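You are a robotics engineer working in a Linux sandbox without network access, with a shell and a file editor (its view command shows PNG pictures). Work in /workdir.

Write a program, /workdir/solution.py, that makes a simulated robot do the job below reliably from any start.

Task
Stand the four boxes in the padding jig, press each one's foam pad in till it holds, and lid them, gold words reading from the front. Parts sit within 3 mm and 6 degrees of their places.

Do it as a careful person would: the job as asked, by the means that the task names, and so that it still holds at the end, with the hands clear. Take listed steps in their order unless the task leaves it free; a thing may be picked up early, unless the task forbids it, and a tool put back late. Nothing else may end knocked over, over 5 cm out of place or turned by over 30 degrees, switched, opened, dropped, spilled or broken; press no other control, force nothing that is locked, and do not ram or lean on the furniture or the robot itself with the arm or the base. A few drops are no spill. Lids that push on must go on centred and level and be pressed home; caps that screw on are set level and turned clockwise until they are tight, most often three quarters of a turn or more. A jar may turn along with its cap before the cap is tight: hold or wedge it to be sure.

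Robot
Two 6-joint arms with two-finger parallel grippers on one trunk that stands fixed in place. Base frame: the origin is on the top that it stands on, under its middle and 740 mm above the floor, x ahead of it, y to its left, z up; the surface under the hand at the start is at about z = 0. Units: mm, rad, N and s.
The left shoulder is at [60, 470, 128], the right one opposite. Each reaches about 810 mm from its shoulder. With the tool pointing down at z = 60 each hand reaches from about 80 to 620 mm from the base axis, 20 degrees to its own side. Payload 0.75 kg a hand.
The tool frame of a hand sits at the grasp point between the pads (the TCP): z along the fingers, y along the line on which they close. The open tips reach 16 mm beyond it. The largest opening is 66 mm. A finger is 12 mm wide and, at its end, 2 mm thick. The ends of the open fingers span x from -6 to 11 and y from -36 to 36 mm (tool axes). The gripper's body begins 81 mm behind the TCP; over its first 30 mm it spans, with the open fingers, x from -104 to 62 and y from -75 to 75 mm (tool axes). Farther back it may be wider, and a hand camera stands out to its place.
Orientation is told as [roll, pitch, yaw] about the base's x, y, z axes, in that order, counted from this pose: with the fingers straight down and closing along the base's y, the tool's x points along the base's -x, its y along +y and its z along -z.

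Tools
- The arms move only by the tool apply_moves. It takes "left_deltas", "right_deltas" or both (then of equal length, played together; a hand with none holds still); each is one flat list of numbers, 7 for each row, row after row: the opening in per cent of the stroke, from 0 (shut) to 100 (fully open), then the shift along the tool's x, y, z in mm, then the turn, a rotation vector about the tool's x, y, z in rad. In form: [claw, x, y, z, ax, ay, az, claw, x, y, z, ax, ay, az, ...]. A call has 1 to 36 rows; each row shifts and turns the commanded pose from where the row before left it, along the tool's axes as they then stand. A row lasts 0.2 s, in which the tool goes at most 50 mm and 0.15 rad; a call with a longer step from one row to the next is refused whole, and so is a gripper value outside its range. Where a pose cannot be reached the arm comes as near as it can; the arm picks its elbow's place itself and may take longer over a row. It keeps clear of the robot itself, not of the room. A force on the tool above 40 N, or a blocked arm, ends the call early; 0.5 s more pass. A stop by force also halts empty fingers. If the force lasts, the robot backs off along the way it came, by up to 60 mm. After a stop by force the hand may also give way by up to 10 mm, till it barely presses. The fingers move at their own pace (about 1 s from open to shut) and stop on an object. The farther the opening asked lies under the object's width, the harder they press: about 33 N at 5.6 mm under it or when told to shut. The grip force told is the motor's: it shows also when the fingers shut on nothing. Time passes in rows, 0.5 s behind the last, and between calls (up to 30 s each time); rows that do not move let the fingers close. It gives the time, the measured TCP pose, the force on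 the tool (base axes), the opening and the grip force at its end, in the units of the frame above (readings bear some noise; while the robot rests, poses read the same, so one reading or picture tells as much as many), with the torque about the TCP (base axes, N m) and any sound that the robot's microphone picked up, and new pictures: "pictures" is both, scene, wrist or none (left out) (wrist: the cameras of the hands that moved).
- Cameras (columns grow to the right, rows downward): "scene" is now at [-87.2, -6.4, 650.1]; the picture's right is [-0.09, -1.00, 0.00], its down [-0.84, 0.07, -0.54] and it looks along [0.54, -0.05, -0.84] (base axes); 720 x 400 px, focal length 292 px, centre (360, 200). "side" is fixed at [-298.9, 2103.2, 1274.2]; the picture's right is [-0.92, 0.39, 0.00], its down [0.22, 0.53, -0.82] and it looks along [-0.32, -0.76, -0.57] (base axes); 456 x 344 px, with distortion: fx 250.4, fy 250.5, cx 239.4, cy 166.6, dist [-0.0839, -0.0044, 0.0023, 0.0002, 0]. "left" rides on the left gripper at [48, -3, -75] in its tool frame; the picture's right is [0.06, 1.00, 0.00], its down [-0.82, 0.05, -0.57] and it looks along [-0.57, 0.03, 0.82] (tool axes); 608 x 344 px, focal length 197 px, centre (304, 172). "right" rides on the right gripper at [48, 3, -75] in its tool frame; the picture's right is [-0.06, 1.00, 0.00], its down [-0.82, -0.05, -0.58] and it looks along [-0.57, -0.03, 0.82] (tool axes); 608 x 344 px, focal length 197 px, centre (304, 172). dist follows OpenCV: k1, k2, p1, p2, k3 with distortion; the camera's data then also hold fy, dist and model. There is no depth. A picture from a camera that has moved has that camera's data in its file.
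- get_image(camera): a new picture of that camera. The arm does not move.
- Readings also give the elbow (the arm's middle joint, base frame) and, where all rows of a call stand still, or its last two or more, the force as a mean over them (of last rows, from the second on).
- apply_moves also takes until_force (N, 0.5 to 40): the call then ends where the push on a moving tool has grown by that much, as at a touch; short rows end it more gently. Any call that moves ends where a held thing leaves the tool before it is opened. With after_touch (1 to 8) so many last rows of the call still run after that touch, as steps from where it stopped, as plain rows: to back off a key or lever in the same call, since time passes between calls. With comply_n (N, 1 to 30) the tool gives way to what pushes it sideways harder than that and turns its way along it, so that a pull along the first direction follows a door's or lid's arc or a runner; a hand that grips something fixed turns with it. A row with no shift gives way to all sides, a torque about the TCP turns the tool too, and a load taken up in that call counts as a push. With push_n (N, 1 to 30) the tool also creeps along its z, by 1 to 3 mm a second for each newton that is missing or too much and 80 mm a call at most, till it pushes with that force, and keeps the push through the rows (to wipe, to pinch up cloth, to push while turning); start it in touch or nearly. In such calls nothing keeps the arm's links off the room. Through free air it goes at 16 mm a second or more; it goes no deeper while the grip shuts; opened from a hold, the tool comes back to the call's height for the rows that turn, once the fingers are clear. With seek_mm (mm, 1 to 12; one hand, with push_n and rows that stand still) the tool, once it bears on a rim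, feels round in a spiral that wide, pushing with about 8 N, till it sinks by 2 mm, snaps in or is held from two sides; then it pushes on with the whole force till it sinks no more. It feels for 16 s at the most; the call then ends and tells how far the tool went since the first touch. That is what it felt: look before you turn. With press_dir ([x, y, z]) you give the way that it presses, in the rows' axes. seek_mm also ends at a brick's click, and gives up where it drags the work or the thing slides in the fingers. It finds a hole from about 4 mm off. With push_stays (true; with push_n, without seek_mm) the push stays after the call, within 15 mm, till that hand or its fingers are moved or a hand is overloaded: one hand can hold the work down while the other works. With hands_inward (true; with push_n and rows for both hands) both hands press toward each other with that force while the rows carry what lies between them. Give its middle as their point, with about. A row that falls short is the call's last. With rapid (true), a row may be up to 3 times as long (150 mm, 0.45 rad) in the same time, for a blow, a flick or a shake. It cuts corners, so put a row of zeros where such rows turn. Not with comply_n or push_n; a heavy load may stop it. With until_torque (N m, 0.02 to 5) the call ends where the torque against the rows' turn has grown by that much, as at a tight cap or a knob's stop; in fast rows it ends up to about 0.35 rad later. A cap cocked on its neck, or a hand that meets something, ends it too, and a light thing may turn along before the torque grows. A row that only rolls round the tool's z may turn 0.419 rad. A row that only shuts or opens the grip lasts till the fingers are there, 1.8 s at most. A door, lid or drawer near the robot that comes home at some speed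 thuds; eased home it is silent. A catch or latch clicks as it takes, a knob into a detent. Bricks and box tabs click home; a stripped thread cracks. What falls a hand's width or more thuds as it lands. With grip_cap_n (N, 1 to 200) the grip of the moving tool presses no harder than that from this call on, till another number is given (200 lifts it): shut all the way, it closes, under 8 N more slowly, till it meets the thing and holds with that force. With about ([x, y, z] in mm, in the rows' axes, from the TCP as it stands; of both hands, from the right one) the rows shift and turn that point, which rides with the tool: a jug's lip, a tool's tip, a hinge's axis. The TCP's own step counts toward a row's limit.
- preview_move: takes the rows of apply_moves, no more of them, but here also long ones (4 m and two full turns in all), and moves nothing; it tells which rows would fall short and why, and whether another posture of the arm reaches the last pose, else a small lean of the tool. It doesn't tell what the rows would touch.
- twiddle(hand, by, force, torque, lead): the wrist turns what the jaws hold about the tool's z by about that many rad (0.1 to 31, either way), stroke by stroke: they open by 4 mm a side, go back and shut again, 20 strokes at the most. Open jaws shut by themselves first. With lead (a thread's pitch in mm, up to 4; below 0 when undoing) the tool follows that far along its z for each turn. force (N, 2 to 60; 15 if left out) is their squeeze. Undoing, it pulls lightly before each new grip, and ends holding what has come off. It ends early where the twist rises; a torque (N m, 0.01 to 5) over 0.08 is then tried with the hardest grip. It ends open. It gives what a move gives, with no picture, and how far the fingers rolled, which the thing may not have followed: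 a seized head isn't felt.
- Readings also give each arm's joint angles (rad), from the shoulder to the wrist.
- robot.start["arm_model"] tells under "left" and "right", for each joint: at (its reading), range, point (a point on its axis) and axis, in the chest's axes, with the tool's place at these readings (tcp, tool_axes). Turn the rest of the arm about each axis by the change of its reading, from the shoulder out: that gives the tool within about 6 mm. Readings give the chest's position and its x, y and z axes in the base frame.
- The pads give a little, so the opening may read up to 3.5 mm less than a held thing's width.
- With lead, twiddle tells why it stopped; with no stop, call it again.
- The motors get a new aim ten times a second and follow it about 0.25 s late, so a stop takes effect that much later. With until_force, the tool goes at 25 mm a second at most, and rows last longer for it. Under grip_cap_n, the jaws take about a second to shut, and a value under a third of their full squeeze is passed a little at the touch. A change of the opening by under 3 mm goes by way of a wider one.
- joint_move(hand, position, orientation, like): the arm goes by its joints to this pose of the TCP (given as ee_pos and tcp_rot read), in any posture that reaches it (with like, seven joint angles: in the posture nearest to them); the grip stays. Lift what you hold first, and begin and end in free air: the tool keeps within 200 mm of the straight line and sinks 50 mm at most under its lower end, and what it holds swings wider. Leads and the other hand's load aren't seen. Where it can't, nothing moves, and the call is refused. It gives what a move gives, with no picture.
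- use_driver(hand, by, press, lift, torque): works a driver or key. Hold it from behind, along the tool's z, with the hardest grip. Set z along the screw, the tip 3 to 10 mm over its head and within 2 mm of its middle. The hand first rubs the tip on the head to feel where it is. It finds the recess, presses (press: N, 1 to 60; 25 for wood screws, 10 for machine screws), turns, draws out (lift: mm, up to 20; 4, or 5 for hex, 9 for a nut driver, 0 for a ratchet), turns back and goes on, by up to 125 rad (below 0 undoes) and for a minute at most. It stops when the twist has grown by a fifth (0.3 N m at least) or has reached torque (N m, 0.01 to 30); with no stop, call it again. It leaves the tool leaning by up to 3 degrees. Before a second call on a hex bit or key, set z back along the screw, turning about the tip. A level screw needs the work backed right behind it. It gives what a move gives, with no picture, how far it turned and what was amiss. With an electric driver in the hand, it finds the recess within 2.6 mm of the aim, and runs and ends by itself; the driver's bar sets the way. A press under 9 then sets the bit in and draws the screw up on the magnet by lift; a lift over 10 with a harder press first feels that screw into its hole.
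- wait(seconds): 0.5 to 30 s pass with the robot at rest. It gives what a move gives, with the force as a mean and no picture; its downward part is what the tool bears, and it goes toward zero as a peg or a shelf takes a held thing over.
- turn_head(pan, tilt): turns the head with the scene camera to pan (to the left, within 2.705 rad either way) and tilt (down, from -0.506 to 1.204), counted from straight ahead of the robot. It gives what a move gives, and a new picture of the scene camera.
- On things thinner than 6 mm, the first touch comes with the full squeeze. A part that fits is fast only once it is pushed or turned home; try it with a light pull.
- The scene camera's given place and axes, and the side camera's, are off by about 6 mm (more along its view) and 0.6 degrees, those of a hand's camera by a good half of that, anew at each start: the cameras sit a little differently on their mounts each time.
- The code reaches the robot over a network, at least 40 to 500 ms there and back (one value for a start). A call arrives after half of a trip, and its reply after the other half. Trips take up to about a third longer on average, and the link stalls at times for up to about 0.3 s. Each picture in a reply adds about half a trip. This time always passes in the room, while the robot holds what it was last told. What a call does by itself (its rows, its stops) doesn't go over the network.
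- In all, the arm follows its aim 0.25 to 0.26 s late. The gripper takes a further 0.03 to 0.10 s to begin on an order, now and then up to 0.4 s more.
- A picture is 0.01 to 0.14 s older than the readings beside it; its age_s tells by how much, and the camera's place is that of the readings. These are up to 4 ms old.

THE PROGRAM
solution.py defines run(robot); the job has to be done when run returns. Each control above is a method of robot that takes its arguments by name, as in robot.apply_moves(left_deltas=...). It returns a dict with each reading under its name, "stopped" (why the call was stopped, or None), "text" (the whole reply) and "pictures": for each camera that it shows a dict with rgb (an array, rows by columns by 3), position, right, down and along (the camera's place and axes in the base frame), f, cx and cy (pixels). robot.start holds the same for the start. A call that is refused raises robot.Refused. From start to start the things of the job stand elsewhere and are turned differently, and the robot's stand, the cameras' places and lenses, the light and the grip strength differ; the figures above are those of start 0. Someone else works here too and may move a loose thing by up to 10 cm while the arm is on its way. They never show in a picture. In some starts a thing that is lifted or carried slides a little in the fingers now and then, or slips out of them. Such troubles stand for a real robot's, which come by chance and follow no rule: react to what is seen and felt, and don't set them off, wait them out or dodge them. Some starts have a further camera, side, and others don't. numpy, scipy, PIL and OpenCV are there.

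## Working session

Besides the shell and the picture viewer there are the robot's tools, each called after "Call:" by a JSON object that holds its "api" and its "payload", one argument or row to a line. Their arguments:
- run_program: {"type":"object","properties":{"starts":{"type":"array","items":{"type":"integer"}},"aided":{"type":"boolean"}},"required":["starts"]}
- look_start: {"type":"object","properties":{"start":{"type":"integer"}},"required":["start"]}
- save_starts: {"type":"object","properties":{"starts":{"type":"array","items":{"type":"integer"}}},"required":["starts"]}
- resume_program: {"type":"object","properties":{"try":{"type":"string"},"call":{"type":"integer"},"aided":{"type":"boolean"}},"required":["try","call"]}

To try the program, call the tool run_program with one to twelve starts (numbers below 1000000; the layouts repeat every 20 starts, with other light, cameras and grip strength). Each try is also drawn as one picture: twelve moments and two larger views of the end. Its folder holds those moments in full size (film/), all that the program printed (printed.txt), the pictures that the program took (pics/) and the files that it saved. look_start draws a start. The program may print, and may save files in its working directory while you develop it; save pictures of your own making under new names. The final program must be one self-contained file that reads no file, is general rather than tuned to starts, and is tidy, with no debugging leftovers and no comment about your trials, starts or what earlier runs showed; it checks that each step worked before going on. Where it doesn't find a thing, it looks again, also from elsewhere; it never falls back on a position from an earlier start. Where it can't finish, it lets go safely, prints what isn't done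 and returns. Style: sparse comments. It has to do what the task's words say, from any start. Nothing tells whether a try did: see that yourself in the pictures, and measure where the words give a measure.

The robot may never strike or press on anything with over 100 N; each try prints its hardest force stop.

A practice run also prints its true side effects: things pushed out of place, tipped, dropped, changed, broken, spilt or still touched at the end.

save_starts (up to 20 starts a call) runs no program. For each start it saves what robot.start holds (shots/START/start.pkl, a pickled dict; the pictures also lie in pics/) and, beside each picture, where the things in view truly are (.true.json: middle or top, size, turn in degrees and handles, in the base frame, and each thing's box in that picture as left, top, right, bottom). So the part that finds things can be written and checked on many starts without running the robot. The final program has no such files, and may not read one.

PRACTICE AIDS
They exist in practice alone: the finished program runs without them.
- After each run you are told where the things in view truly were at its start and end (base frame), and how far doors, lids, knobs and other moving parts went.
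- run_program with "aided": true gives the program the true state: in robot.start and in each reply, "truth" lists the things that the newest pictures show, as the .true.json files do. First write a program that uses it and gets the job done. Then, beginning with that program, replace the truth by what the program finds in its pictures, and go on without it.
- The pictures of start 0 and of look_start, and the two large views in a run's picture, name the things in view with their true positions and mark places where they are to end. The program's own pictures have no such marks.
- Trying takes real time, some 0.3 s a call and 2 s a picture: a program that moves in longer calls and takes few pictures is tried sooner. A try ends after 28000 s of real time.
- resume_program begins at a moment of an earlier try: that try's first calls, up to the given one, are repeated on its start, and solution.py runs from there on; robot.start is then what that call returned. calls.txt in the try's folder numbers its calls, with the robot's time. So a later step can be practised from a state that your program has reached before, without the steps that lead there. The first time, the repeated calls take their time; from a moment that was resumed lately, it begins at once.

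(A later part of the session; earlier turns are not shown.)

```bash
cd /workdir && cat dev/p5_hand.py dev/p6_bench.py
```

```text
# ---------------------------------------------------------------- hands

STROKE = 66.0
TIP = 16.0
# Joint travel that ends each approach, so that friction always holds the arm back the same way.
RUN_UP = np.array([30, 45, 40, 30, -30, 45]) / 1000
BACKLASH = np.array([4, 15, 12, 0, 7, 0]) / 1000
ERROR_WEIGHTS = np.array([0.008, 0.01, 0.01, 0.025, 0.025, 0.04, 6, 6, 2.5]) ** 2
# A finger's outline: x, the distance outward from its pad, z.
FINGER = np.array([(-1.5, -0.3, 16.5), (10, -0.3, 16.5), (10, 2.2, 16.5), (17.3, 17.8, -25), (26, 22.5, -44.5),
                   (23, 23.5, -57), (-3, -0.3, 8), (-19.3, 4, -40), (-26, 5.5, -58)])
# The rail, the camera, the bracket opposite to it, the fingers' roots and the wrist.
BODY = np.vstack([list(product(*ranges)) for ranges in (
    ((-35, 0, 35), range(-75, 76, 25), (-81, -112)), ((48, 63), (-14, 14), (-73, -100)),
    ((-60, -85, -106), (-26, 0, 26), (-98, -148)), ((-27, 27), (-58, -35, 35, 58), (-55,)),
    ((-35, 35), (-35, 35), (-160, -220)))])


class Trouble(Exception):
    """A step didn't go as planned; part is the one whose place is in doubt."""

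    def __init__(self, text, part=None):
        super().__init__(text)
        self.part = part


def finger_points(opening, back=(0, 4, 8, 14, 22, 32, 45, 60)):
    return np.array([(x, s * (opening / 2 + y), TIP - b) for s in (-1, 1) for b in back
                     for y in (0, 2 + 0.43 * min(b, 50)) for x in np.linspace(-3 - 0.3 * b, 11 + 0.2 * b, 4)])


HAND = np.vstack([BODY, finger_points(STROKE)])


def rising(tool):
    """The steepest way up along which the fingers clear what lies between them."""
    return unit(Z - tool[:3, 1] * tool[2, 1])


def downward(yaw, tilt=0.0):
    """Fingers down; a positive tilt lowers the camera's side."""
    return turn(Z * yaw) @ DOWN @ turn(-Y * tilt)


class Hand:
    """An arm. Poses are true ones, in the bench's frame, but for `read` and `command`."""

    def __init__(self, robot, side):
        self.robot, self.side = robot, side
        start = robot.start
        self.chain = Chain(start['arm_model'][side], frame(np.array(start['chest axes']).T, start['chest position']))
        self.shoulder = carry(self.chain.chest, self.chain.points[1])
        self.camera = None
        self.error = np.zeros(9)
        self.lag = np.zeros(6)
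        self.visited, self.visits = np.zeros(3), 0
        self.opening = STROKE
        self.load, self.grip, self.seen_from = None, np.eye(4), None
        self.parked = self.synced = False
        self.heard = ''
        self.note(start)
        self.command = self.read

    def note(self, reply):
        side = self.side
        R = Rotation.from_euler('xyz', reply[side + '_tcp_rot']).as_matrix()
        self.read = frame(R @ DOWN, reply[side + '_ee_pos'])
        self.q = np.array(reply[side + '_joint angles'])[JOINTS]
        self.width = reply[side + '_gripper_width']
        self.picture = (reply.get('pictures') or {}).get(side)
        self.heard += reply.get('heard') or ''
        self.reply = reply
        if self.load:
            self.load.pose = self.pose @ self.grip

    def sensitivity(self, q):
        return np.c_[self.chain.forward(q)[1], np.eye(6, 3)]

    @property
    def pose(self):
        return nudged(self.read, self.sensitivity(self.q) @ self.error)

    def learn(self, pose):
        """Explains a seen pose of the tool by the least change of joint offsets."""
        H = self.sensitivity(self.q)
        miss = gap(self.read, pose) - H @ self.error
        self.error += ERROR_WEIGHTS * (H.T @ np.linalg.solve((H * ERROR_WEIGHTS) @ H.T, miss))
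        self.seen_from = pose

    def solve(self, goal):
        q = np.array([0, 0.1, 1.3, 0, 1.6, 0])
        wrist = goal[:3, 3] - 200 * goal[:3, 2] - self.shoulder
        q[0] = np.arctan2(wrist[1], wrist[0]) * self.chain.axes[0, 2]
        T, J, _ = self.chain.forward(q)
        twist = T[:3, :3].T @ goal[:3, :3]
        q[5] = np.arctan2(twist[1, 0] - twist[0, 1], twist[0, 0] + twist[1, 1]) * (J[3:, 5] @ T[:3, 2])
        return self.chain.inverse(goal, q)

    def ease(self, goal):
        """How comfortably the arm reaches a pose; below 0 it doesn't."""
        order = self.order_for(goal)
        q, error = self.solve(order)
        slack = np.minimum(q - self.chain.limits[:, 0], self.chain.limits[:, 1] - q) - 0.17
        room = min(self.own_room(order), self.own_room(self.chain.forward(q - RUN_UP)[0]))
        return -1 if error > 0.5 else min(slack.min(), q[2] - 0.36, q[4] - 0.3, (room - 2) / 60)

    def own_room(self, order):
        """How far a commanded pose keeps from the mast and from the arm's own foot."""
        points = carry(order, HAND)
        foot = np.interp(points[:, 2], (70, 96, 205, 230), (124, 106, 106, 0))
        return min((np.linalg.norm(points[:, :2] - self.shoulder[:2], axis=1) - foot).min(),
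                   np.linalg.norm(points[:, :2], axis=1).min() - 35)

    def order_for(self, goal):
        q = self.solve(goal)[0]
        H = self.sensitivity(q)
        q = q - np.clip(np.linalg.lstsq(H[:, :6], H @ self.error, rcond=None)[0], -0.25, 0.25)
        return nudged(goal, -self.sensitivity(q) @ (self.error + np.r_[self.lag, 0, 0, 0]))

    def route(self, a, b):
        """Poses on a straight line, the tool turning the way that its joints allow."""
        qa, qb = self.solve(a)[0], self.solve(b)[0]
        middle = self.chain.forward((qa + qb) / 2)[0]
        span = max(np.linalg.norm(gap(a, b)[:3]) / 40, 2 * np.linalg.norm(gap(a, middle)[3:]) / 0.13)
        count = int(span + 2.5)
        pace = np.minimum(np.minimum(np.arange(count) + 1, count - np.arange(count)), 2)
        poses = []
        for t in np.cumsum(pace)[:-1] / pace.sum():
            R = self.chain.forward(qa + t * (qb - qa))[0][:3, :3]
            poses.append(frame(R, a[:3, 3] + t * (b[:3, 3] - a[:3, 3])))
        return poses + [b]

    def play(self, orders, **options):
        """Moves through commanded poses. Tells whether the arm went all the way."""
        rows = []
        for order in orders:
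            step = gap(self.command, order)
            count = int(max(np.linalg.norm(step[:3]) / 48, np.linalg.norm(step[3:]) / 0.145)) + 1
            for _ in range(count):
                new = nudged(self.command, step / count)
                d = inv(self.command) @ new
                rows.append(([100 * self.opening / STROKE, *d[:3, 3], *turn_of(d[:3, :3])], new))
                self.command = new
        self.parked = False
        pictures = options.pop('pictures', 'none')
        for i in range(0, len(rows), 36):
            deltas = [float(v) for row, _ in rows[i:i + 36] for v in row]
            last = i + 36 >= len(rows)
            self.note(self.robot.apply_moves(**{self.side + '_deltas': deltas}, **options,
                                             pictures=pictures if last else 'none'))
            short = any('out of reach' in key for key in self.reply)
            if short or self.reply['stopped'] or 'push_n' in options:
                self.command = self.read
                self.synced = False
            if self.load and ('left the tool' in (self.reply['stopped'] or '') or not self.holds()):
                raise Trouble(f'the {self.load} slipped out of the fingers', self.let_go())
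            if short or self.reply['stopped']:
                return False
        return True

    def holds(self):
        return abs(self.width + 1 - abs(self.grip[1, :3]) @ self.load.size) < 4

    def take(self, part, grip):
        self.load, self.grip = part, grip
        part.held, part.astray, part.slack = True, False, 2.0
        if not self.holds():
            raise Trouble(f'the fingers did not close on the {part}', self.let_go())

    def let_go(self):
        part, self.load = self.load, None
        part.held, part.slack = False, 2.0
        return part

    def shift(self, d, rows=1, **options):
        return self.play([shifted(self.command, np.multiply(d, (i + 1) / rows)) for i in range(rows)], **options)

    def lift(self, height, **options):
        """Goes straight up, after taking up the play of the joints that turn back."""
        J = self.chain.forward(self.q)[1]
        travel = np.linalg.solve(J, np.r_[0, 0, height, 0, 0, 0])
        start = nudged(self.command, J @ (-np.sign(RUN_UP) * BACKLASH * (travel * np.sign(RUN_UP) < -0.005)))
        return self.play([shifted(start, Z * height * t) for t in (0, 0.2, 0.55, 1)], **options)

    def jump(self, order):
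        """Goes to a commanded pose by the joints, which also makes the command known again."""
        like = np.insert(self.solve(order)[0], 2, 0)
        angles = Rotation.from_matrix(order[:3, :3] @ DOWN).as_euler('xyz')
        with suppress(self.robot.Refused):
            self.note(self.robot.joint_move(hand=self.side, position=order[:3, 3].tolist(),
                                            orientation=angles.tolist(), like=like.tolist()))
            self.command, self.synced = order, True

    def draw_in(self):
        """Raises the arm from the shoulder and folds it, which it can do from any posture."""
        folded = np.array([self.q[0], 0.1, 1.3, 0, 1.74, self.q[5]])
        for q in (0.8 * self.q + 0.2 * folded - np.array([0, 0.15, 0, 0, 0, 0]), folded):
            self.jump(self.chain.forward(q)[0])
        self.lag = np.zeros(6)

    def approach(self, goal, via=(), **options):
        """Comes down on a pose, and learns how far the joints trail."""
        if not self.synced:
            self.jump(self.command)
        order = self.order_for(goal)
        above = self.chain.forward(self.solve(order)[0] - RUN_UP)[0]
        above = nudged(order, gap(self.chain.forward(self.solve(order)[0])[0], above))
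        orders, at = [], self.command
        for stop in [self.order_for(pose) for pose in via] + [above]:
            orders += self.route(at, stop)
            at = stop
        orders += [nudged(above, gap(above, order) * t) for t in (0, 0.25, 0.5, 0.75, 1, 1)]
        if not self.play(orders, **options):
            raise Trouble(f'the {self.side} arm was held up')
        lag = np.linalg.solve(self.chain.forward(self.q)[1], gap(order, self.read))
        self.visits = self.visits + 1 if np.linalg.norm(goal[:3, 3] - self.visited) < 45 else 1
        self.visited = goal[:3, 3]
        if abs(lag).max() < 0.06:
            self.lag += max(0.9 / self.visits, 0.3) * (lag - self.lag)
        else:
            self.synced = False

    def set_opening(self, opening, force=200, **options):
        self.opening = float(np.clip(opening, 0, STROKE))
        self.play([self.command], grip_cap_n=force, **options)

    def fresh_picture(self):
        if self.picture is None:
            self.play([self.command], pictures='wrist')
        return self.picture

    def calibrate(self):
        """Finds the camera's place on the hand from the edges of the open fingers."""
        view = View(self.fresh_picture())
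        view.classes[..., DARK] = ramp(view.rgb.max(2), 105, 70) * (1 - view.classes[..., :DARK].sum(2))
        given, best = view.pose, 0.6
        for guess in np.vstack([np.zeros(3), 4 * np.eye(3), -4 * np.eye(3)]):
            fingers = Fingers(self.read, STROKE)
            view.pose = shifted(given, guess)
            fit_edges(view, [fingers], np.array([3, 3, 3, 0.006, 0.006, 0.006]), (12, 8, 5, 3, 2))
            if fingers.found > best:
                best, self.camera = fingers.found, inv(self.read) @ view.pose
            if best > 0.88:
                break
        return best > 0.8

    def view(self):
        view = View(self.fresh_picture())
        pose = self.pose
        view.pose = pose @ self.camera
        h, w = view.shape
        for s in (-1, 1):
            uv = view.project(carry(pose, (FINGER + Y * self.width / 2) * (1, s, 1)))
            base = np.vstack([uv[[4, -1]], (w * (0.5 + s), uv[4, 1]), (w * (0.5 + s), 2 * h)])
            for outline in (uv, base):
                cv2.fillConvexPoly(view.blind, cv2.convexHull(outline.round().astype(np.int32)), 1)
        view.blind = cv2.dilate(view.blind, np.ones((7, 7)))
        return view


# ---------------------------------------------------------------- the bench

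HEAD_POSES = [(0, 1.05), (0.3, 1.15), (-0.3, 1.15), (0, 0.9)]
PARK = np.array([230, 450, 260])
IN_HAND = np.array([0, 0.3, 0, 0.003, 0, 0.004])
SLIDING = np.array([1, 0, 1, 0, 0.04, 0])
SLIDES = [(0, 0, 0), (0, 0, 0), (0, 3, 0), (0, 6, 0), (3.5, 2, 0), (-3.5, 2, 0), (0, 2, 12), (0, 2, -12),
          (7, 2, 0), (-7, 2, 0), (0, 2, 24), (0, 2, -24)]


def squared(grip):
    """The nearest pose in which a part lies flat between the fingers."""
    across = grip[:3, np.argmax(abs(grip[1, :3]))]
    return frame(turn(np.cross(across * np.sign(across[1]), Y)) @ grip[:3, :3], grip[:3, 3] * (1, 0, 1))


class Bench:
    """What is known of the things, and the moves that keep clear of them."""

    def __init__(self, robot):
        self.robot = robot
        self.hands = [Hand(robot, side) for side in ('left', 'right')]
        self.jig = self.leaflet = None
        self.loose, self.filled = [], {}
        self.setbacks = 0

    @property
    def placed(self):
        return [part for (pocket, _), part in self.filled.items() if (pocket, 'box') in self.filled]

    @property
    def things(self):
        return ([self.jig] if self.jig else []) + self.loose + self.placed

    def clearance(self, points, but=()):
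        gaps = [part.distance(points).min() for part in self.things if part not in but and not part.held]
        return min(gaps + [self.headroom(points)])

    def headroom(self, points):
        return self.leaflet.distance(points).min() if self.leaflet else np.inf

    def raised(self, hand, pose, toward):
        """The pose, lifted clear of what stands on the way to another."""
        hanging = CORNERS * hand.load.half if hand.load else np.zeros((0, 3))
        points = np.vstack([finger_points(hand.opening), BODY, carry(hand.grip, hanging)])
        way = np.linspace(pose[:3, 3], toward[:3, 3], 12) * (1, 1, 0)
        tops = [part.corners()[:, 2].max() for part in self.things if not part.held and part.distance(way).min() < 100]
        return shifted(pose, Z * max(0, max(tops + [20]) + 26 - carry(pose, points)[:, 2].min()))

    def travel(self, hand, goal, **options):
        """Takes the hand to a pose: up, across and down."""
        self.make_way(hand)
        start, via = hand.pose, []
        if np.linalg.norm(gap(start, goal) * (1, 1, 0, 60, 60, 60)) > 15:
            a, b = self.raised(hand, start, goal), self.raised(hand, goal, start)
            ways = [[a, b]]
            for y, x in product((0, 100), (280, 220)):
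                middle = (x, (a[1, 3] + b[1, 3]) / 2 + y * np.sign(hand.shoulder[1]), max(a[2, 3], b[2, 3], 110))
                ways.append([a, frame(a[:3, :3], middle), frame(b[:3, :3], middle), b])
            best = -np.inf
            for way in ways:
                room = min(min(self.headroom(carry(T, BODY)), hand.own_room(T))
                           for u, v in zip(way, way[1:]) for T in hand.route(u, v))
                if room > best + 3:
                    best, via = room, way
                if best > 15:
                    break
            via = via[:-1] if b[2, 3] - goal[2, 3] < 12 else via
        hand.approach(goal, via, **options)

    def make_way(self, hand):
        for other in self.hands:
            if other is not hand and not other.parked and self.jig:
                self.park(other)

    def park(self, hand, **options):
        goal = frame(DOWN, PARK * (1, np.sign(hand.shoulder[1]), 1))
        up = self.raised(hand, hand.pose, goal)
        back = frame(up[:3, :3], (np.clip(up[0, 3], 200, 300), goal[1, 3] * 0.6, max(up[2, 3], 170)))
        hand.approach(goal, [up, back], **options)
        hand.parked = True
        if hand.seen_from is not None:
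            hand.seen_from = hand.pose

    def lacking(self, parts):
        """The kinds of which there are too few, if these are the loose parts."""
        keys = [part.key for part in parts + list(self.filled.values())]
        return [key for key in SIZES if key[0] for _ in range(2 - keys.count(key))]

    def survey(self):
        """Finds the parts that lie flat on the bench, with the head's camera. Gives the best view."""
        best = None
        for pan, tilt in HEAD_POSES:
            view = View(self.robot.turn_head(pan=pan, tilt=tilt)['pictures']['scene'])
            if self.jig:
                self.jig.spread = np.zeros(6)
                fit_edges(view, [self.jig], np.array([4, 4, 4, 0.004, 0.004, 0.004]), (4, 2.5, 2))
            self.jig = self.jig or find_jig(view)
            self.leaflet = self.leaflet or find_leaflet(view)
            if self.jig is None:
                continue
            found, parts = find_parts(view, [self.jig] + self.placed, self.leaflet), []
            for part in sorted(found, key=lambda part: -part.match):
                depth = -min(other.distance(carry(part.pose, part.edges[:, :3])).min() for other in parts + [self.jig])
                if part.key in self.lacking(parts) and depth < 6:
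                    parts.append(part)
            wrong = len(self.lacking(parts)) + len(found) - len(parts)
            if best is None or wrong < best[0]:
                best, self.loose = (wrong, view), parts
            if wrong == 0 and self.leaflet:
                break
        if best is None:
            raise Trouble('the jig was not found')
        return best[1]

    def get_bearings(self, hand):
        """Looks down on the jig from well above, where even a large error of the arm shows."""
        side = np.sign(hand.shoulder[1])
        hand.opening = STROKE
        for dx, dy, z in ((-80, 100, 160), (-60, 130, 130), (-90, 60, 200)):
            hand.seen_from, hand.error = None, np.zeros(9)
            place = np.array([self.jig.p[0] + dx, side * max(side * self.jig.p[1] + dy, 20), z])
            self.travel(hand, frame(DOWN, place), pictures='wrist')
            if self.look(hand) and self.jig.found > 0.6:
                return
        raise Trouble(f'the {hand.side} camera does not see the jig')

    def follow_load(self, hand, view, parts):
        """Finds how the load lies in the fingers now: it may have slid or swung."""
        part, tool = hand.load, view.pose @ inv(hand.camera)
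        part.basis, part.spread = tool[:3, :3], IN_HAND + part.slack * SLIDING
        start, best = tool @ squared(hand.grip), (0.5, None)
        for i, (x, z, pitch) in enumerate(SLIDES):
            part.pose = start if i == 0 else tool @ frame(turn(Y * pitch * DEG), (x, 0, z)) @ inv(tool) @ start
            fit_edges(view, parts, np.zeros(6), (5, 3, 2, 2), [part])
            if part.found > best[0] + 0.06 * (i > 0):
                best = part.found, inv(tool) @ part.pose
            if best[0] > (0.92 if part.slack > 1 else part.known - 0.08) or (i > 5 and best[0] > 0.7):
                break
            part.spread = IN_HAND + 3 * SLIDING
        part.found = best[0] if best[1] is not None else 0
        if part.found:
            hand.grip, part.slack, part.known = best[1], 1.0, best[0]
        part.pose = tool @ hand.grip

    def look(self, hand):
        """Fits the hand's pose, its load and the things near it to the hand's picture."""
        view = hand.view()
        pose = hand.pose
        moved = 400 if hand.seen_from is None else np.linalg.norm(gap(hand.seen_from, pose) * (1, 1, 1, 99, 99, 99))
        parts = [part for part in self.things if np.linalg.norm(part.p - pose[:3, 3]) < 200 + pose[2, 3]
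                 or part is self.jig]
        standing = [part for part in parts if not part.held]
        before = [part.pose for part in standing]
        for part in self.things:
            part.shown = part.found = 0.0
            freedom = 0.5 * ANY_WAY if part.astray else ON_BENCH * (part is not self.jig)
            part.basis, part.spread = np.eye(3), part.slack * freedom
        if moved > 60:
            aim_view(view, parts, 40 if hand.seen_from is None else 24)
        spread = np.clip(moved / 40, 1, 8) * np.array([1, 1, 1, 0.006, 0.006, 0.006])
        fit_edges(view, parts, spread, (10, 6, 4, 2.5, 2) if moved > 60 else (5, 3, 2, 2), standing)
        sure = sum(part.shown * part.found for part in standing if part.found > 0.4) > 25
        if hand.load:
            self.follow_load(hand, view, parts)
        if sure:
            hand.learn(view.pose @ inv(hand.camera))
        if hand.load:
            hand.load.pose = hand.pose @ hand.grip
        for part, old in zip(standing, before):
            if not sure or part.found < 0.6 or part.shown < 25:
                part.pose = old
            elif part.shown > 50:
                part.slack = 0.4
        return view if sure else None
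```

```bash
cd /workdir && cat dev/p7_plan.py dev/harness.py; cat sh.sh lg.sh lk.sh
```

```text
# ---------------------------------------------------------------- planning

GRIP_DEPTH = {('ring', 'box'): 17, ('earring', 'box'): 13, ('ring', 'pad'): 7, ('earring', 'pad'): 6,
              ('ring', 'lid'): 13, ('earring', 'lid'): 10}
WIDEST_GRIP = 57
TILTS = (15, -15, 28, -28)
# Farther than this to either side of the jig, things of other jobs may lie.
WORK_AREA = 420


class Move:
    """A part's way from where it lies to a goal; grasp is the tool's pose in the part's frame."""

    def __init__(self, hand, part, grasp, opening, goal, score):
        self.hand, self.part, self.grasp, self.opening = hand, part, grasp, opening
        self.goal, self.score = goal, score


def closing_axes(part):
    return [(s * axis, width) for axis, width in zip(part.R.T, part.size) for s in (1, -1)
            if width < WIDEST_GRIP and abs(axis[2]) < 0.72 and abs(axis @ part.up) < 0.5]


def heading(axis):
    """The tool's yaw that closes the fingers along an axis."""
    return np.arctan2(axis[1], axis[0]) - np.pi / 2


def levelled(R):
    """The nearest way to lie flat, turned square to the bench."""
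    k = np.argmax(abs(R[2]))
    down, ahead = np.eye(3)[k] * np.sign(R[2, k]), np.eye(3)[k - 1]
    return np.array([ahead, np.cross(down, ahead), down])


def variants(part, pose):
    """The poses that are as good as the given one."""
    count = 1 if part.kind == 'lid' else 4 if part.key == ('ring', 'box') else 2
    return [pose @ frame(turn(Z * 2 * np.pi * i / count)) for i in range(count)]


class Planner(Bench):
    def grasps(self, part, tilts=(0,)):
        """For each side and tilt the freest grasp from above: its score, the grasp and the opening."""
        height = abs(part.up @ part.R) @ part.size
        deepest = GRIP_DEPTH[part.key] if part.upright else min(14, height - 6)
        depths = sorted({deepest, min(deepest, 8), 5 if part.astray else deepest}, reverse=True)
        found = []
        for (axis, width), tilt in product(closing_axes(part), tilts):
            ahead = np.cross(part.up, axis)
            R = np.c_[ahead, axis, -part.up] @ turn(-Y * tilt * DEG)
            reach = abs(ahead @ part.R) @ part.half - (7 if part.astray else 12)
            best = -np.inf, None, None
            for along, depth, (play, side) in product(
                    (0, 0.5, -0.5, 1, -1), depths, ((7, 0), (5, 2), (5, -2), (5, 3.3), (5, -3.3), (3, 0), (2, 0))):
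                opening = min(STROKE, width + 2 * play)
                tip = part.p + part.up * (height / 2 - depth) + ahead * (along * reach + 2 - 0.15 * tilt)
                T = frame(R, tip) @ frame(p=(-4, side, -TIP))
                cost = 1.5 * abs(along) + 0.1 * (deepest - depth) + 1.7 * np.arccos(min(1, -R[2, 2]))
                if 4 - cost > best[0]:
                    shut = self.clearance(carry(T, finger_points(width) - side * Y), [part]) if part.astray else 6
                    score = min(self.clearance(carry(T, finger_points(opening))), 2 * shut - 4, 4) - cost
                    best = max(best, (score, inv(part.pose) @ T, opening), key=lambda option: option[0])
            found.append(best)
        return found

    def comfort(self, hand, pose, part, lift=62):
        """Below 0 where the hand can't work at a pose; up to 2 where it has room to spare."""
        body = carry(pose, BODY)
        beyond = abs(body[:, 1] - self.jig.p[1]) > WORK_AREA
        room = min(self.clearance(body, [part]), (body[:, 2] - np.where(beyond, 55, 8)).min()) - 4
        if room < 0 or np.linalg.norm(pose[:2, 3] - 200 * pose[:2, 2] - hand.shoulder[:2]) > 590:
            return -1
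        ease = min(hand.ease(pose), hand.ease(shifted(pose, rising(pose) * lift)))
        return -1 if ease < 0 else min(ease / 0.25, 1) + min(room / 20, 1)

    def moves(self, part, goals, hands=None, grasps=None):
        """The ways to take a part from above and to put it at one of the goals, the best first."""
        if grasps is None:
            return self.moves(part, goals, hands, self.grasps(part)) or self.moves(
                part, goals, hands, self.grasps(part, TILTS))
        found = []
        for (score, grasp, opening), hand in product(grasps, hands or self.hands):
            start = 0 if part.held else self.comfort(hand, part.pose @ grasp, part)
            if start < 0 or score < -1.5:
                continue
            for goal in goals:
                end = goal @ inv(squared(inv(grasp)))
                there = self.comfort(hand, end, part, 95 - end[2, 3]) if end[2, 2] < -0.75 else -1
                if there >= 0:
                    outward = unit(goal[:2, 3] - self.jig.p[:2]) @ end[:2, 0]
                    found.append(Move(hand, part, grasp, opening, goal, score + start + there + 0.5 * outward))
        return sorted(found, key=lambda move: -move.score)

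    def spots(self, part, hands, near):
        """Free places on the bench that the hands reach, the best first."""
        grid = np.array([(x, y, 5.0) for x in range(110, 420, 10) for y in range(-330, 331, 10)])
        room = np.min([other.distance(grid) for other in self.things if other is not part], 0)
        merit = np.minimum(room, 85) - 0.04 * np.linalg.norm(grid - near, axis=1) - 0.25 * abs(grid[:, 0] - 230).clip(60)
        merit -= 1e3 * (abs(grid[:, 1] - self.jig.p[1]) > WORK_AREA - 70)
        for hand in hands:
            reach = np.linalg.norm(grid[:, :2] - hand.shoulder[:2], axis=1)
            merit -= 0.3 * abs(reach - 380).clip(110) + 1e3 * ((reach > 560) | (reach < 200))
        for _ in range(10):
            best = merit.argmax()
            if merit[best] > -500:
                yield grid[best]
            merit[np.linalg.norm(grid - grid[best], axis=1) < 35] = -np.inf

    def fits(self, part, pose, tool):
        """Whether a part and the open fingers round it have room at a pose."""
        points = np.vstack([carry(pose, part.edges[::4, :3]), carry(tool, finger_points(STROKE))])
        return self.clearance(points, [part]) > 7

    def in_reach(self, hand, part):
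        for tilts in [(0, *TILTS)] if part.astray else [(0,), TILTS]:
            grasps = [(score, grasp, opening) for score, grasp, opening in self.grasps(part, tilts)
                      if score > -1.5 and self.comfort(hand, part.pose @ grasp, part) >= 0]
            if grasps:
                return grasps
        return []

    def shunts(self, part, hands, near, away=False):
        """Moves of the first hand that put a part on a free place which all the hands reach."""
        grasps = [(0, inv(hands[0].grip), STROKE)] if part.held else self.in_reach(hands[0], part)
        level = levelled(part.R)
        for spot, yaw in product(self.spots(part, hands, near), (0, 2, 1, 3, 0.5, 2.5, 1.5, 3.5)) if grasps else ():
            pose = lying(part, turn(Z * yaw * np.pi / 2) @ level, spot)
            if not away or abs(spot[1]) > 160:
                moves = self.moves(part, [pose], hands[:1], grasps)
                yield from [move for move in moves if self.fits(part, pose, pose @ move.grasp)][:1]

    def relay(self, part, goals):
        """A move after which the part can go on, or else one that makes room for that."""
        start = part.pose
        far, near = sorted(self.hands, key=lambda hand: -np.linalg.norm(goals[0][:3, 3] - hand.shoulder))
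        for hands in ([near], [far, near]) if part.upright else ([near], [far]):
            for move in self.shunts(part, hands, part.p):
                part.pose = move.goal
                goes_on = self.moves(part, goals, [near]) if part.upright else self.turn_over(part)
                part.pose = start
                if goes_on or part.astray:
                    return move
        for other in sorted(self.loose, key=lambda other: np.linalg.norm(other.p - (150, 0, 0))):
            for hand in self.hands if other is not part and abs(other.p[1]) < 160 else ():
                for move in self.shunts(other, [hand], other.p, away=True):
                    return move
        raise Trouble(f'found no way to move the {part}', part)

    def turning_grasps(self, part):
        """Grasps for a quarter turn toward upright: grasp, opening, the turn's axis and how far to turn."""
        up = part.R[:, 2]
        if abs(up[2]) < 0.5 and abs(np.cross(up, Z) @ part.R) @ part.size > WIDEST_GRIP:
            for score, grasp, opening in self.grasps(part):
                if abs(grasp[2, 1]) > 0.9 and score > 0:
                    balance = np.arctan2(part.size[2], abs(part.R[2]) @ part.size)
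                    yield grasp, opening, unit(np.cross(up, Z)), balance + 20 * DEG
            return
        for (first, last), (axis, width), rise, back in product(
                ((-30, 60), (-30, 52), (-30, 45), (45, -30)), closing_axes(part), (0, 0.55), (10, 15)):
            about = -axis * np.sign(last - first)
            if abs(up[2]) > 0.5 or np.cross(about, up)[2] > 0.8:
                R, rising = downward(heading(axis), first * DEG), np.cross(Z, about)
                length, height = (abs(d @ part.R) @ part.half for d in (rising, Z))
                T = frame(R, part.p + rising * rise * length - back * R[:, 2] - 3 * R[:, 0])
                opening = min(STROKE, width + 16)
                fingers = carry(T, finger_points(opening))
                balance = np.arctan2(length, height * (1 - 0.3 * part.mouth * up[2]))
                if (abs(last - first) * DEG > balance + 0.1 and fingers[:, 2].min() > 3
                        and self.clearance(fingers) > 3):
                    yield inv(part.pose) @ T, opening, about, abs(last - first) * DEG

    def turn_over(self, part):
        """A move that sets a part down past its balance, and the pose that it then settles in."""
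        best = None
        for grasp, opening, about, angle in self.turning_grasps(part):
            for hand in self.hands:
                start = self.comfort(hand, part.pose @ grasp, part)
                for spot, yaw in product(list(self.spots(part, [hand], part.p))[:4], range(8)) if start >= 0 else ():
                    swing = turn(Z * yaw * np.pi / 4)
                    goal = lying(part, swing @ turn(about * angle) @ part.R, spot)
                    rest = swing @ turn(about * np.pi / 2) @ part.R
                    corners = CORNERS * part.half
                    edge = corners[np.argsort(carry(goal, corners)[:, 2])[:2]].mean(0)
                    rest = lying(part, rest, carry(goal, edge) - rest @ edge)
                    tool = goal @ grasp
                    if carry(tool, finger_points(STROKE))[:, 2].min() > 3 and self.fits(part, rest, tool):
                        there = self.comfort(hand, tool, part)
                        score = start + there - 0.1 * min(yaw, 8 - yaw)
                        if there >= 0 and (best is None or score > best[0].score):
                            best = Move(hand, part, grasp, opening, goal, score), rest
                        if best and best[0].score > 3.2:
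                            return best
        return best


import sys,pickle,os,traceback,time
sys.path.insert(0,'/workdir/dev')
import sol
from sol import *
np.set_printoptions(precision=2,suppress=True,linewidth=200)
import builtins
def print(*a,**k):
    if os.path.basename(os.path.dirname(os.getcwd()))=='runs' or QUIET[0]:
        with open('log.txt','a') as f: builtins.print(*a,file=f,**k)
    else: builtins.print(*a,**k)
QUIET=[False]
sol.print=print
class Spy:
    def __init__(s,robot): QUIET[0]=True; s.r=robot; s.start=robot.start; s.Refused=robot.Refused; s.n=0; s.truth=None
    def __getattr__(s,name):
        if name.startswith('__'): raise AttributeError(name)
        f=getattr(s.r,name)
        def g(**k):
            r=f(**k); s.n+=1
            if r.get('truth'): s.truth=r['truth']
            extra={a:b for a,b in r.items() if a not in KNOWN and not a.startswith('stopped') and not a.startswith(('left_','right_')) and 'joints allow' not in a}
            o={a:b for a,b in k.items() if not a.endswith('deltas') and a not in('pictures','like','position','orientation')}
            h='left' if 'left_deltas' in k or k.get('hand')=='left' else 'right'
            if name=='apply_moves' and (o or extra or r['stopped']):
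                print(f'  #{s.n}',h,o,'pos',r[h+'_ee_pos'],'F',r[h+'_ft_force'],'w',r[h+'_gripper_width'],r[h+'_grip_force'],'STOP '+str(r['stopped']) if r['stopped'] else '',extra or '')
            elif extra and name!='preview_move': print(f'  #{s.n}',name,extra)
            return r
        return g
KNOWN={'stopped','text','t','chest position','chest axes','head pan, tilt','truth','pictures'}
def draw(view,parts,s=1.5):
    im=cv2.resize(np.clip(view.rgb[...,::-1],0,255).astype('u1'),None,fx=s,fy=s,interpolation=cv2.INTER_CUBIC)
    for p in parts:
        o=Outline(view,p,parts)
        for uv,c in zip(o.uv,o.crease):
            cv2.circle(im,tuple(((uv*s-.5)*16).astype(int)),10,(255,255,0) if p.held else (0,255,0),-1,cv2.LINE_AA,4)
    return im
LAST={}
_fit=sol.fit_edges
def fit(view,parts,*a,**k):
    _fit(view,parts,*a,**k); LAST['view'],LAST['parts']=view,parts
sol.fit_edges=fit
_look=sol.Bench.look
def look(self,hand,*a,**k):
    n=self.robot.n; p0=hand.pose
    if hand.picture is None: hand.fresh_picture(); n=self.robot.n
    if os.environ.get('KEEP','1')=='1': save(self,f'look{n:03d}',True)
    v=_look(self,hand,*a,**k); g=gap(p0,hand.pose)
    txt=' '.join(f'{p.style[:1]}{p.kind}{"*" if p.held else ""}:{p.found:.2f}/{p.shown:.0f}' for p in self.things if p.shown>8)
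    print(f'  look#{n} {hand.side[0]} {"" if v else "UNSURE"} at {hand.pose[:3,3]} d {g[:3]} {g[3:]/DEG} | {txt}'+(f' | grip {hand.grip[:3,3]} {turn_of(square(hand.grip))/DEG}' if hand.load else ''))
    im=draw(LAST['view'],LAST['parts']); cv2.putText(im,str(n),(5,500),0,.8,(0,255,255),2); cv2.imwrite(f'look{n:03d}.jpg',im)
    return v
def square(T):
    R=T[:3,:3]; return R@np.round(R).T if abs(abs(np.linalg.det(np.round(R)))-1)<.1 else R
sol.Bench.look=look
def save(job,name,pic=False):
    r=job.robot; keep=[(h.reply,h.picture) for h in job.hands]
    job.robot=None; job.n=r.n
    for h in job.hands:
        h.robot=None; h.reply={}
        if not pic: h.picture=None
    pickle.dump(job,open(name+'.pkl','wb'))
    job.robot=r
    for h,(a,b) in zip(job.hands,keep): h.robot=r; h.reply,h.picture=a,b
    if not pic: print('saved',name,'at call',r.n)
def load(path,spy):
    job=pickle.load(open(path,'rb')); job.robot=spy
    if spy: spy.n=job.n
    for h in job.hands: h.robot=spy
    return job
def truth(job,name):
    return [(t['centre'],t['yaw'],t['tilt']) for t in job.robot.truth or [] if t['name']==name]
_step=sol.Job.step
STOP=[12]
class Done(BaseException): pass
def step(self):
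    if len(self.filled)>=STOP[0]: raise Done
    before=set(self.filled); print('STEP',self.steps()[0],'call',self.robot.n)
    try: _step(self)
    except Trouble: raise
    except Exception: print(traceback.format_exc()); raise
    for k in set(self.filled)-before:
        p=self.filled[k]; print('TRUTH',truth(self,f'{p.style} {"box lid" if p.kind=="lid" else p.kind}'),'mine',p.p)
    save(self,f's{len(self.filled)}')
sol.Job.step=step
_stock=sol.Job.take_stock
def stock(self,doubted):
    if RESUMED[0]: RESUMED[0]=False; return
    try: _stock(self,doubted)
    except Trouble: raise
    except Exception: print(traceback.format_exc()); raise
    print('  loose',' '.join(f'{p}{p.p.round()}{"" if p.upright else "!"}{"~" if p.astray else ""}' for p in self.loose))
    save(self,f'k{self.robot.n}')
sol.Job.take_stock=stock
RESUMED=[False]
_stray=sol.find_stray
SPY=[None]
def stray(key,surpluses,known,place):
    t=time.time(); p=_stray(key,surpluses,known,place)
    if SPY[0]:
        n=SPY[0].n; views=[s.view for s in surpluses]
        pickle.dump((key,views,known,place,SPY[0].job.leaflet,SPY[0].truth),open(f'stray{n:03d}.pkl','wb'))
        p.held=True; cv2.imwrite(f'stray{n:03d}.jpg',np.hstack([draw(v,known+[p],1) for v in views])); p.held=False
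        print(f'  stray#{n} took {time.time()-t:.1f}','TRUTH',[(t['centre'],t['yaw'],t['tilt']) for t in SPY[0].truth or [] if np.linalg.norm(np.subtract(t['centre'],p.p))<30 and t['name'].split()[-1]==p.kind])
    return p
sol.find_stray=stray
DROPS={}
RNG=np.random.default_rng(1)
_approach=sol.Hand.approach
def approach(self,goal,via=(),**k):
    job=SPY[0].job if SPY[0] else None
    todo=DROPS.get(len(job.filled)) if job else None
    if todo and self.load and job.jig.distance(goal[None,:3,3]*(1,1,0))[0]<30:
        d=todo[0]
        if d[0]>0: d[0]-=1
        else:
            todo.pop(0); _approach(self,nudged(goal,np.r_[d[1:4],0,0,d[4]*DEG]),via); print('DROP',d,self.load.p)
            part=self.let_go(); self.set_opening(STROKE); raise Trouble('test drop',part)
    return _approach(self,goal,via,**k)
sol.Hand.approach=approach
def drive(job):
    SPY[0]=job.robot; job.robot.job=job
    try: job.work(); job.finish()
    except Done: pass
    except Exception: print(traceback.format_exc())
    print('END',len(job.filled),'call',job.robot.n)
def resume(robot,path,edit=None):
    job=load(path,Spy(robot)); RESUMED[0]=True
    job.setbacks=0
    for p in job.things:
        q=Part(p.style,p.kind,p.pose)
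        for a,b in q.__dict__.items(): p.__dict__.setdefault(a,b)
    if edit: edit(job)
    drive(job)
_look0=_look

_lift=sol.Hand.lift
def lift(self,height,**k):
    a=self.pose; q=self.q; r=_lift(self,height,**k)
    print('  lift',self.side[0],round(height),'moved',gap(a,self.pose)[:3],'dq',((self.q-q)*1000).round(),'lag',(np.linalg.solve(self.chain.forward(self.q)[1],gap(self.command,self.read))*1000).round(),(self.lag*1000).round())
    return r
sol.Hand.lift=lift
def whole(robot):
    drive(Job(Spy(robot)))
#!/bin/bash
# usage: sh.sh run from to [width]
awk -v a=$2 -v b=$3 '{ if (match($0,/#[0-9]+/)) n=substr($0,RSTART+1,RLENGTH-1)+0; if (n>=a && n<=b) print }' /workdir/runs/$1*/log.txt | sed 's/ \+/ /g; s/the force on the tool changed.*got/force/; s/the commanded pose is now.*//; s/ lag .*//; s/stopped in //' | sed -E 's/([0-9]\.[0-9][0-9])[0-9]+/\1/g' | cut -c1-${4:-210}
#!/bin/bash
# usage: lg.sh run-prefix [regex to keep]
for d in /workdir/runs/$1*; do echo "== $(basename $d)"; grep -E "${2:-STEP|TROUB|^lined|^in |pressed|check|END|Error|Trace|File|loose}" $d/log.txt | sed 's/ \+/ /g; s/the force on the tool changed.*line/force/; s/np.float64//g' | sed -E 's/([0-9]\.[0-9][0-9])[0-9]+/\1/g' | cut -c1-${3:-200}; done
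#!/bin/bash
# usage: lk.sh run cols scale n...
r=$(ls -d /workdir/runs/$1* | head -1); c=$2; s=$3; shift 3; f=""
for n in "$@"; do f="$f $r/look$(printf %03d $n).jpg"; done
cd /workdir; rm -f view/a.png; python3 mont.py $c $s $f
```

```bash
cd /workdir && ./lg.sh 031_start55 'STEP|Trouble|^in |pressed|check|END|Error|loose|stray' 170 | head -120
```

```text
== 031_start55
 loose earring box[405. 315. 25.]! earring box[351. 107. 14.] ring box[164. 102. 17.] ring lid[ 224. -430. 10.] earring lid[ 389. -299. 8.] ring pad[ 337. -204. 9.] earri
STEP (('ring', 45, -52.3), 'box') call 15
in ring box [ 0.67 0.31 0.39 0.01 0.05 -0. ] depth 6.01
check ring box 0.59 106.60 [0. 0. 0. 0. 0. 0.]
STEP (('ring', -45, -52.3), 'box') call 35
in ring box [-0.38 -0.42 -0.55 -0.01 0.01 0. ] depth 8.11
check ring box 0.97 97.81 [-0.36 -0.7 0. 0. 0. 0.01]
STEP (('earring', 45, 39.5), 'box') call 86
in earring box [ 0.65 0.49 -1.12 0. 0.01 0. ] depth 8.63
check earring box 0.92 120.44 [1.03 0.53 0. 0. 0. 0. ]
STEP (('earring', -45, 39.5), 'box') call 113
in earring box [ 0.27 0.21 1.5 -0. 0. 0. ] depth 6.31
check earring box 0.92 122.99 [0.16 0.68 0. 0. 0. 0.01]
STEP (('ring', 45, -52.3), 'pad') call 148
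in ring pad [-0.76 1.12 28.26 0. 0.01 -0. ] depth 3.41
pressed ring pad 5.74 snap
pressed ring pad 4.43 snap
pressed ring pad 7.16 snap
pressed ring pad 5.95 snap
Trouble: the ring pad does not go home.
 loose ring lid[ 226. -426. 10.] earring lid[ 389. -299. 8.] earring lid[ 363. -405. 8.] ring lid[ 186. -213. 10.] earring pad[ 418. -210. 8.] earring pad[336. 224. 8.] r
STEP (('ring', 45, -52.3), 'pad') call 198
in ring pad [-0.9 0.07 33.24 -0. 0.01 0.01] depth -1.55
in ring pad [ 1.41 -0.72 32.08 -0. 0. 0. ] depth -0.13
in ring pad [ 1.25 -2.54 35.77 -0.06 0. 0. ] depth -5.24
in ring pad [-0.66 -1.09 35.25 -0.01 0. -0. ] depth -3.57
in ring pad [ 0.31 0.24 32.65 0. -0. 0. ] depth -0.78
in ring pad [-2.21 0.34 35.72 0.01 0.01 0. ] depth -4.12
Trouble: the ring pad would not go in.
 loose ring lid[ 225. -431. 10.] earring lid[ 389. -299. 8.] earring lid[ 363. -405. 8.] ring lid[ 184. -213. 10.] earring pad[ 420. -213. 8.] earring pad[336. 224. 8.] r
STEP (('ring', 45, -52.3), 'pad') call 282
in ring pad [-0.07 0.46 33.99 0. -0.03 -0. ] depth -2.73
in ring pad [ 0.5 0.79 34.27 0.01 0.09 -0. ] depth -4.49
Trouble: the ring box has left its pocket.
 loose ring lid[ 226. -427. 10.] earring lid[ 391. -302. 8.] earring lid[ 363. -405. 8.] ring lid[ 182. -214. 10.] earring pad[ 419. -213. 8.] ring pad[ 264. -313. 9.] ea
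STEP (('ring', 45, -52.3), 'pad') call 336
Trouble: the ring box has left its pocket.
 loose ring lid[ 226. -427. 10.] earring lid[ 392. -302. 8.] earring lid[ 363. -405. 8.] ring lid[ 183. -214. 10.] ring pad[ 262. -314. 9.] earring pad[ 419. -213. 8.] ea
STEP (('ring', 45, -52.3), 'pad') call 361
Trouble: the ring box has left its pocket.
 loose earring lid[ 391. -301. 8.] ring lid[ 224. -431. 10.] earring lid[ 363. -405. 8.] ring lid[ 181. -214. 10.] earring pad[ 420. -213. 8.] earring pad[336. 224. 8.] r
STEP (('ring', 45, -52.3), 'pad') call 390
Trouble: the ring box has left its pocket.
 loose earring lid[ 391. -301. 8.] ring lid[ 226. -427. 10.] earring lid[ 363. -404. 8.] ring lid[ 182. -214. 10.] earring pad[336. 224. 8.] earring pad[ 420. -213. 8.] r
STEP (('ring', 45, -52.3), 'pad') call 413
Trouble: the ring box has left its pocket.
 loose ring lid[ 226. -427. 10.] earring lid[ 391. -300. 8.] earring lid[ 363. -405. 8.] earring pad[ 420. -213. 8.] ring lid[ 182. -214. 10.] earring pad[336. 224. 8.] r
STEP (('ring', 45, -52.3), 'pad') call 438
Trouble: the ring box has left its pocket.
 loose ring lid[ 225. -431. 10.] earring lid[ 391. -301. 8.] earring lid[ 363. -405. 8.] earring pad[ 420. -213. 8.] ring lid[ 182. -214. 10.] ring pad[ 137. -105. 9.] ea
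STEP (('ring', 45, -52.3), 'pad') call 469
in ring pad [ 3.53 0.5 29.42 0. 0.03 -0. ] depth 1.75
in ring pad [-0.61 0.5 25.44 0.01 0. -0. ] depth 6.38
pressed ring pad 18.56 
pressed ring pad 14.80 
pressed ring pad 15.28 
pressed ring pad 14.80 
Trouble: the ring pad does not go home.
 stray#539 took 1.4 TRUTH [([270.0, -105.0, 51.0], 87.0, 27)]
stray ring pad [269.44 -98.38 49.97] [-0.13 0.26 0.96] 2088.11 0.77
 stray#546 took 1.9 TRUTH [([269.0, -104.0, 26.0], -90.0, 0)]
stray ring box [270.71 -98.54 23.93] [ 0.02 0.01 -1. ] 1088.34 0.94
 loose ring lid[ 226. -427. 10.] earring lid[ 391. -301. 8.] earring lid[ 363. -405. 8.] ring lid[ 186. -214. 10.] earring pad[ 420. -213. 8.] earring pad[336. 224. 8.] r
STEP (('ring', 45, -52.3), 'box') call 546
Trouble: the ring box is not where it was.
END 3 call 562
```

```bash
cd /workdir && grep -h "^pressed" runs/03[01]*/log.txt | sed -E 's/([0-9]\.[0-9])[0-9]+/\1/g' | awk '{k=$2" "$3; s=($0 ~ /snap/)?"snap":"-"; printf "%s %s %s\n",k,s,$4}' | sort | awk '{k=$1" "$2" "$3; a[k]=a[k]" "$4} END{for(k in a) print k":"a[k]}'; grep -h "Trouble" runs/03[01]*/log.txt | sort | uniq -c | sort -rn
```

```text
ring lid -: 0.6 1.0 1.1 1.1 1.1 1.2 1.2 1.3 1.5 1.6 1.6 1.6 1.6 1.6 1.6 1.7 1.7 1.8 1.9 1.9 2.0 2.0 2.1 2.1 2.1 2.4 2.4 2.5 2.6 2.6 2.7 2.8 2.9 3.3 4.0 4.2 4.9 5.6 6.2
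ring pad snap: 1.1 1.2 1.3 1.4 1.6 1.7 1.8 1.8 1.9 1.9 1.9 2.1 2.4 2.4 2.4 2.4 2.5 2.5 2.6 2.6 2.6 2.7 2.7 2.7 2.8 2.9 3.0 3.0 3.1 3.1 3.1 3.2 3.2 3.4 3.6 4.4 5.7 5.9 7.1
earring lid -: 0.7 0.9 1.0 1.0 1.1 1.2 1.3 1.3 1.4 1.5 1.6 1.6 1.6 1.8 1.9 1.9 2.1 2.1 2.1 2.1 2.1 2.2 2.3 2.5 2.5 2.5 2.7 2.8 2.9 2.9 3.2 3.2 3.3 3.3 3.6 4.0 4.6 4.8 6.5 7.3
earring pad snap: 1.0 1.4 1.7 1.7 1.8 1.9 1.9 1.9 1.9 2.1 2.1 2.1 2.2 2.2 2.2 2.2 2.3 2.4 2.4 2.4 2.4 2.4 2.5 2.5 2.6 2.6 2.6 2.7 2.8 2.8 2.8 2.8 2.9 3.1 3.9 4.1 4.1 4.2 5.0 5.1
ring pad -: 14.8 14.8 15.2 18.5
      7 Trouble: the ring box is not where it was.
      6 Trouble: the ring box has left its pocket.
      6 Trouble: the earring box is not where it was.
      5 Trouble: the ring lid is not where it was.
      4 Trouble: the earring box slipped out of the fingers.
      3 Trouble: the left arm was held up.
      2 Trouble: the ring pad would not go in.
      2 Trouble: the ring pad is not where it was.
      2 Trouble: the ring pad does not go home.
      2 Trouble: the ring box slipped out of the fingers.
      2 Trouble: the earring pad slipped out of the fingers.
      1 Trouble: the ring pad slipped out of the fingers.
      1 Trouble: the right arm was held up.
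      1 Trouble: the earring pad would not go in.
      1 Trouble: no ring box was found.
      1 Trouble: no earring pad was found.
      1 Trouble: could not take up the earring pad.
```

```bash
cd /workdir && ./sh.sh 031_start55 148 200 230
```

```text
 #148 left {'grip_cap_n': 200} pos [360.7, -10.5, 82.4] F [-0.7, 0.1, -2.3] w 66.1 0.1 
 look#148 l at [356.99 -7.83 84.23] d [-0.02 -0.34 0.5 ] [ 0.01 -0.01 -0.17] | jig:1.00/210 rpad:1.00/30 epad:1.00/67 epad:0.94/31 rbox:0.60/30 rbox:0.89/84 ebox:1.00/74 ebox:0.93/123
check earring box 0.92 122.99 [0.16 0.68 0. 0. 0. 0.01]
The earring box is in its place.
TRUTH [([362.0, -104.0, 23.0], 90.0, 0), ([361.0, -14.0, 23.0], 90.0, 0)] mine [360.72 -7.49 23. ]
saved s4 at call 148
STEP (('ring', 45, -52.3), 'pad') call 148
 look#151 r at [ 339.92 -207.28 76.86] d [ 0.71 -1.83 0.78] [ 0.55 0.15 -0.22] | jig:0.95/15 rlid:1.00/38 elid:1.00/65 rpad:1.00/69 elid:1.00/66 rlid:1.00/48 epad:1.00/56
marks ring pad 0.78
 look#152 r at [ 340.15 -205.06 76.87] d [-0.48 0.01 0.53] [-0.18 0.34 -0.12] | jig:0.98/44 elid:1.00/32 rpad:1.00/69 elid:1.00/59 epad:1.00/78 rbox:0.69/65 ebox:0.78/50 ebox:1.00/13
 look#154 r at [ 339.1 -205.74 41.32] d [-0.08 -0.18 -0.59] [-0. -0.02 0.02] | jig:0.97/40 elid:1.00/30 rpad:1.00/81 elid:1.00/19 epad:1.00/89 rbox:0.46/24 ebox:0.78/28
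 #155 right {'until_force': 12} pos [338.0, -209.8, 27.2] F [0.6, 0.1, 1.8] w 58.9 0.0 
 #156 right {'grip_cap_n': 8} pos [336.1, -209.8, 25.8] F [-0.7, -0.7, 2.4] w 44.5 6.8 
 lift r 24 moved [ 1.68 0.06 23.65] dq [ 0. -35. -40. -4. 82. 3.]
 look#157 r at [ 338.74 -203.83 49.93] d [-0.31 0.35 -0.11] [-0.01 0.05 0.09] | jig:1.00/31 elid:1.00/23 rpad*:1.00/44 elid:1.00/29 epad:1.00/41 rbox:0.58/31 ebox:0.79/34 | grip [-0.28 -0.12 17.1 ] [-0. 0.26 0.02]
 look#158 r at [298.69 -98.19 85.71] d [-0.43 1.04 -1.75] [-0.21 -0.49 0.21] | jig:1.00/75 rpad*:0.92/64 rbox:0.50/58 rbox:0.95/81 ebox:0.97/40 | grip [-0.29 -0.14 17.13] [-0.01 0.18 0.04]
 look#164 r at [269.01 -98.86 73.7 ] d [ 0.08 -0.73 -0.5 ] [ 0.08 0.41 -0.25] | jig:1.00/69 rpad*:0.87/66 rlid:0.46/24 epad:1.00/8 rbox:0.90/60 ebox:0.99/80 | grip [ 0.18 -0.14 16.6 ] [-0.01 1.08 0.01]
lined ring pad [-0.94 0.07 0.6 -0. 0.02 -0. ]
 #165 right {'until_force': 7} pos [268.3, -104.4, 66.1] F [-0.9, -2.9, 7.8] w 44.5 7.4 
 look#165 r at [269.34 -97.87 65.07] d [ 0.3 -0.22 0.27] [-0.05 0.1 0.08] | jig:1.00/68 rpad*:0.94/48 rlid:0.35/22 epad:1.00/8 rbox:0.85/58 ebox:0.98/88 | grip [-0.02 -0.11 16.81] [-0. 0.62 0.04]
in ring pad [-0.76 1.12 28.26 0. 0.01 -0. ] depth 3.41
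 #166 right {'grip_cap_n': 200} pos [268.5, -103.4, 65.9] F [0.2, 0.4, 7.3] w 56.6 0.1 
 lift r 26 moved [ 0.53 -0.05 19.29] dq [ 0. -16. -43. 0. 74. 0.]
 #169 right {'grip_cap_n': 10} pos [271.0, -105.9, 79.4] F [0.5, 0.4, 1.0] w 0.0 23.7 
 #171 right {'until_force': 11} pos [272.8, -103.3, 51.8] F [1.1, 0.1, 4.3] w 0.0 23.3 STOP row 8 (right hand): force {'heard': 'snap'}
 lift r 35 moved [-0.57 -1.28 34.61] dq [ -2. -41. -63. 0. 121. 10.]
pressed ring pad 5.74 snap
 #175 right {'grip_cap_n': 10} pos [282.2, -105.7, 78.5] F [-0.1, 0.5, 0.1] w 0.0 23.1 
 #177 right {'until_force': 16} pos [282.2, -105.9, 50.5] F [0.3, 1.2, 2.5] w 0.0 22.9 STOP row 9 (right hand): force 
 lift r 35 moved [-0.36 0.22 35.7 ] dq [ 2. -35. -77. -2. 134. 14.]
pressed ring pad 4.43 snap
 #181 right {'grip_cap_n': 10} pos [265.2, -105.4, 79.4] F [0.0, -0.7, 0.6] w 0.0 22.6 
 #183 right {'until_force': 16} pos [265.1, -105.2, 53.2] F [0.4, -1.0, 1.9] w 0.0 23.2 STOP row 8 (right hand): force 
 lift r 35 moved [ 1. 0.64 34.22] dq [ -2. -44. -60. 0. 105. 0.]
pressed ring pad 7.16 snap
 #187 right {'grip_cap_n': 10} pos [272.4, -105.0, 80.4] F [-0.2, 0.0, 0.6] w 0.0 23.5 
 #189 right {'until_force': 22} pos [272.5, -105.6, 52.0] F [1.3, -0.3, 4.3] w 0.0 22.9 STOP row 9 (right hand): force 
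 lift r 35 moved [-0.18 -0.68 32.61] dq [ -2. -39. -62. 0. 117. 4.]
pressed ring pad 5.95 snap
Trouble: the ring pad does not go home.
 #191 right {'grip_cap_n': 200} pos [272.1, -106.1, 84.9] F [0.2, 1.1, -1.4] w 0.0 23.2 
 lift r 41 moved [ 3.47 3.98 50.95] dq [ -1. -47. -110. -2. 136. 3.]
 loose ring lid[ 226. -426. 10.] earring lid[ 389. -299. 8.] earring lid[ 363. -405. 8.] ring lid[ 186. -213. 10.] earring pad[ 418. -210. 8.] earring pad[336. 224. 8.] ring pad[233. 226. 9.]
saved k198 at call 198
STEP (('ring', 45, -52.3), 'pad') call 198
 look#199 l at [237.51 230.76 75.88] d [-1.11 0.56 0.85] [-0.11 -0.52 0.66] | jig:1.00/56 epad:1.00/97 rpad:1.00/79
marks ring pad 0.84
 look#200 l at [231.43 219.68 74.3 ] d [-0.54 -0.32 -0.66] [ 0.33 0.6 -0.07] | jig:1.00/12 rpad:1.00/80
```

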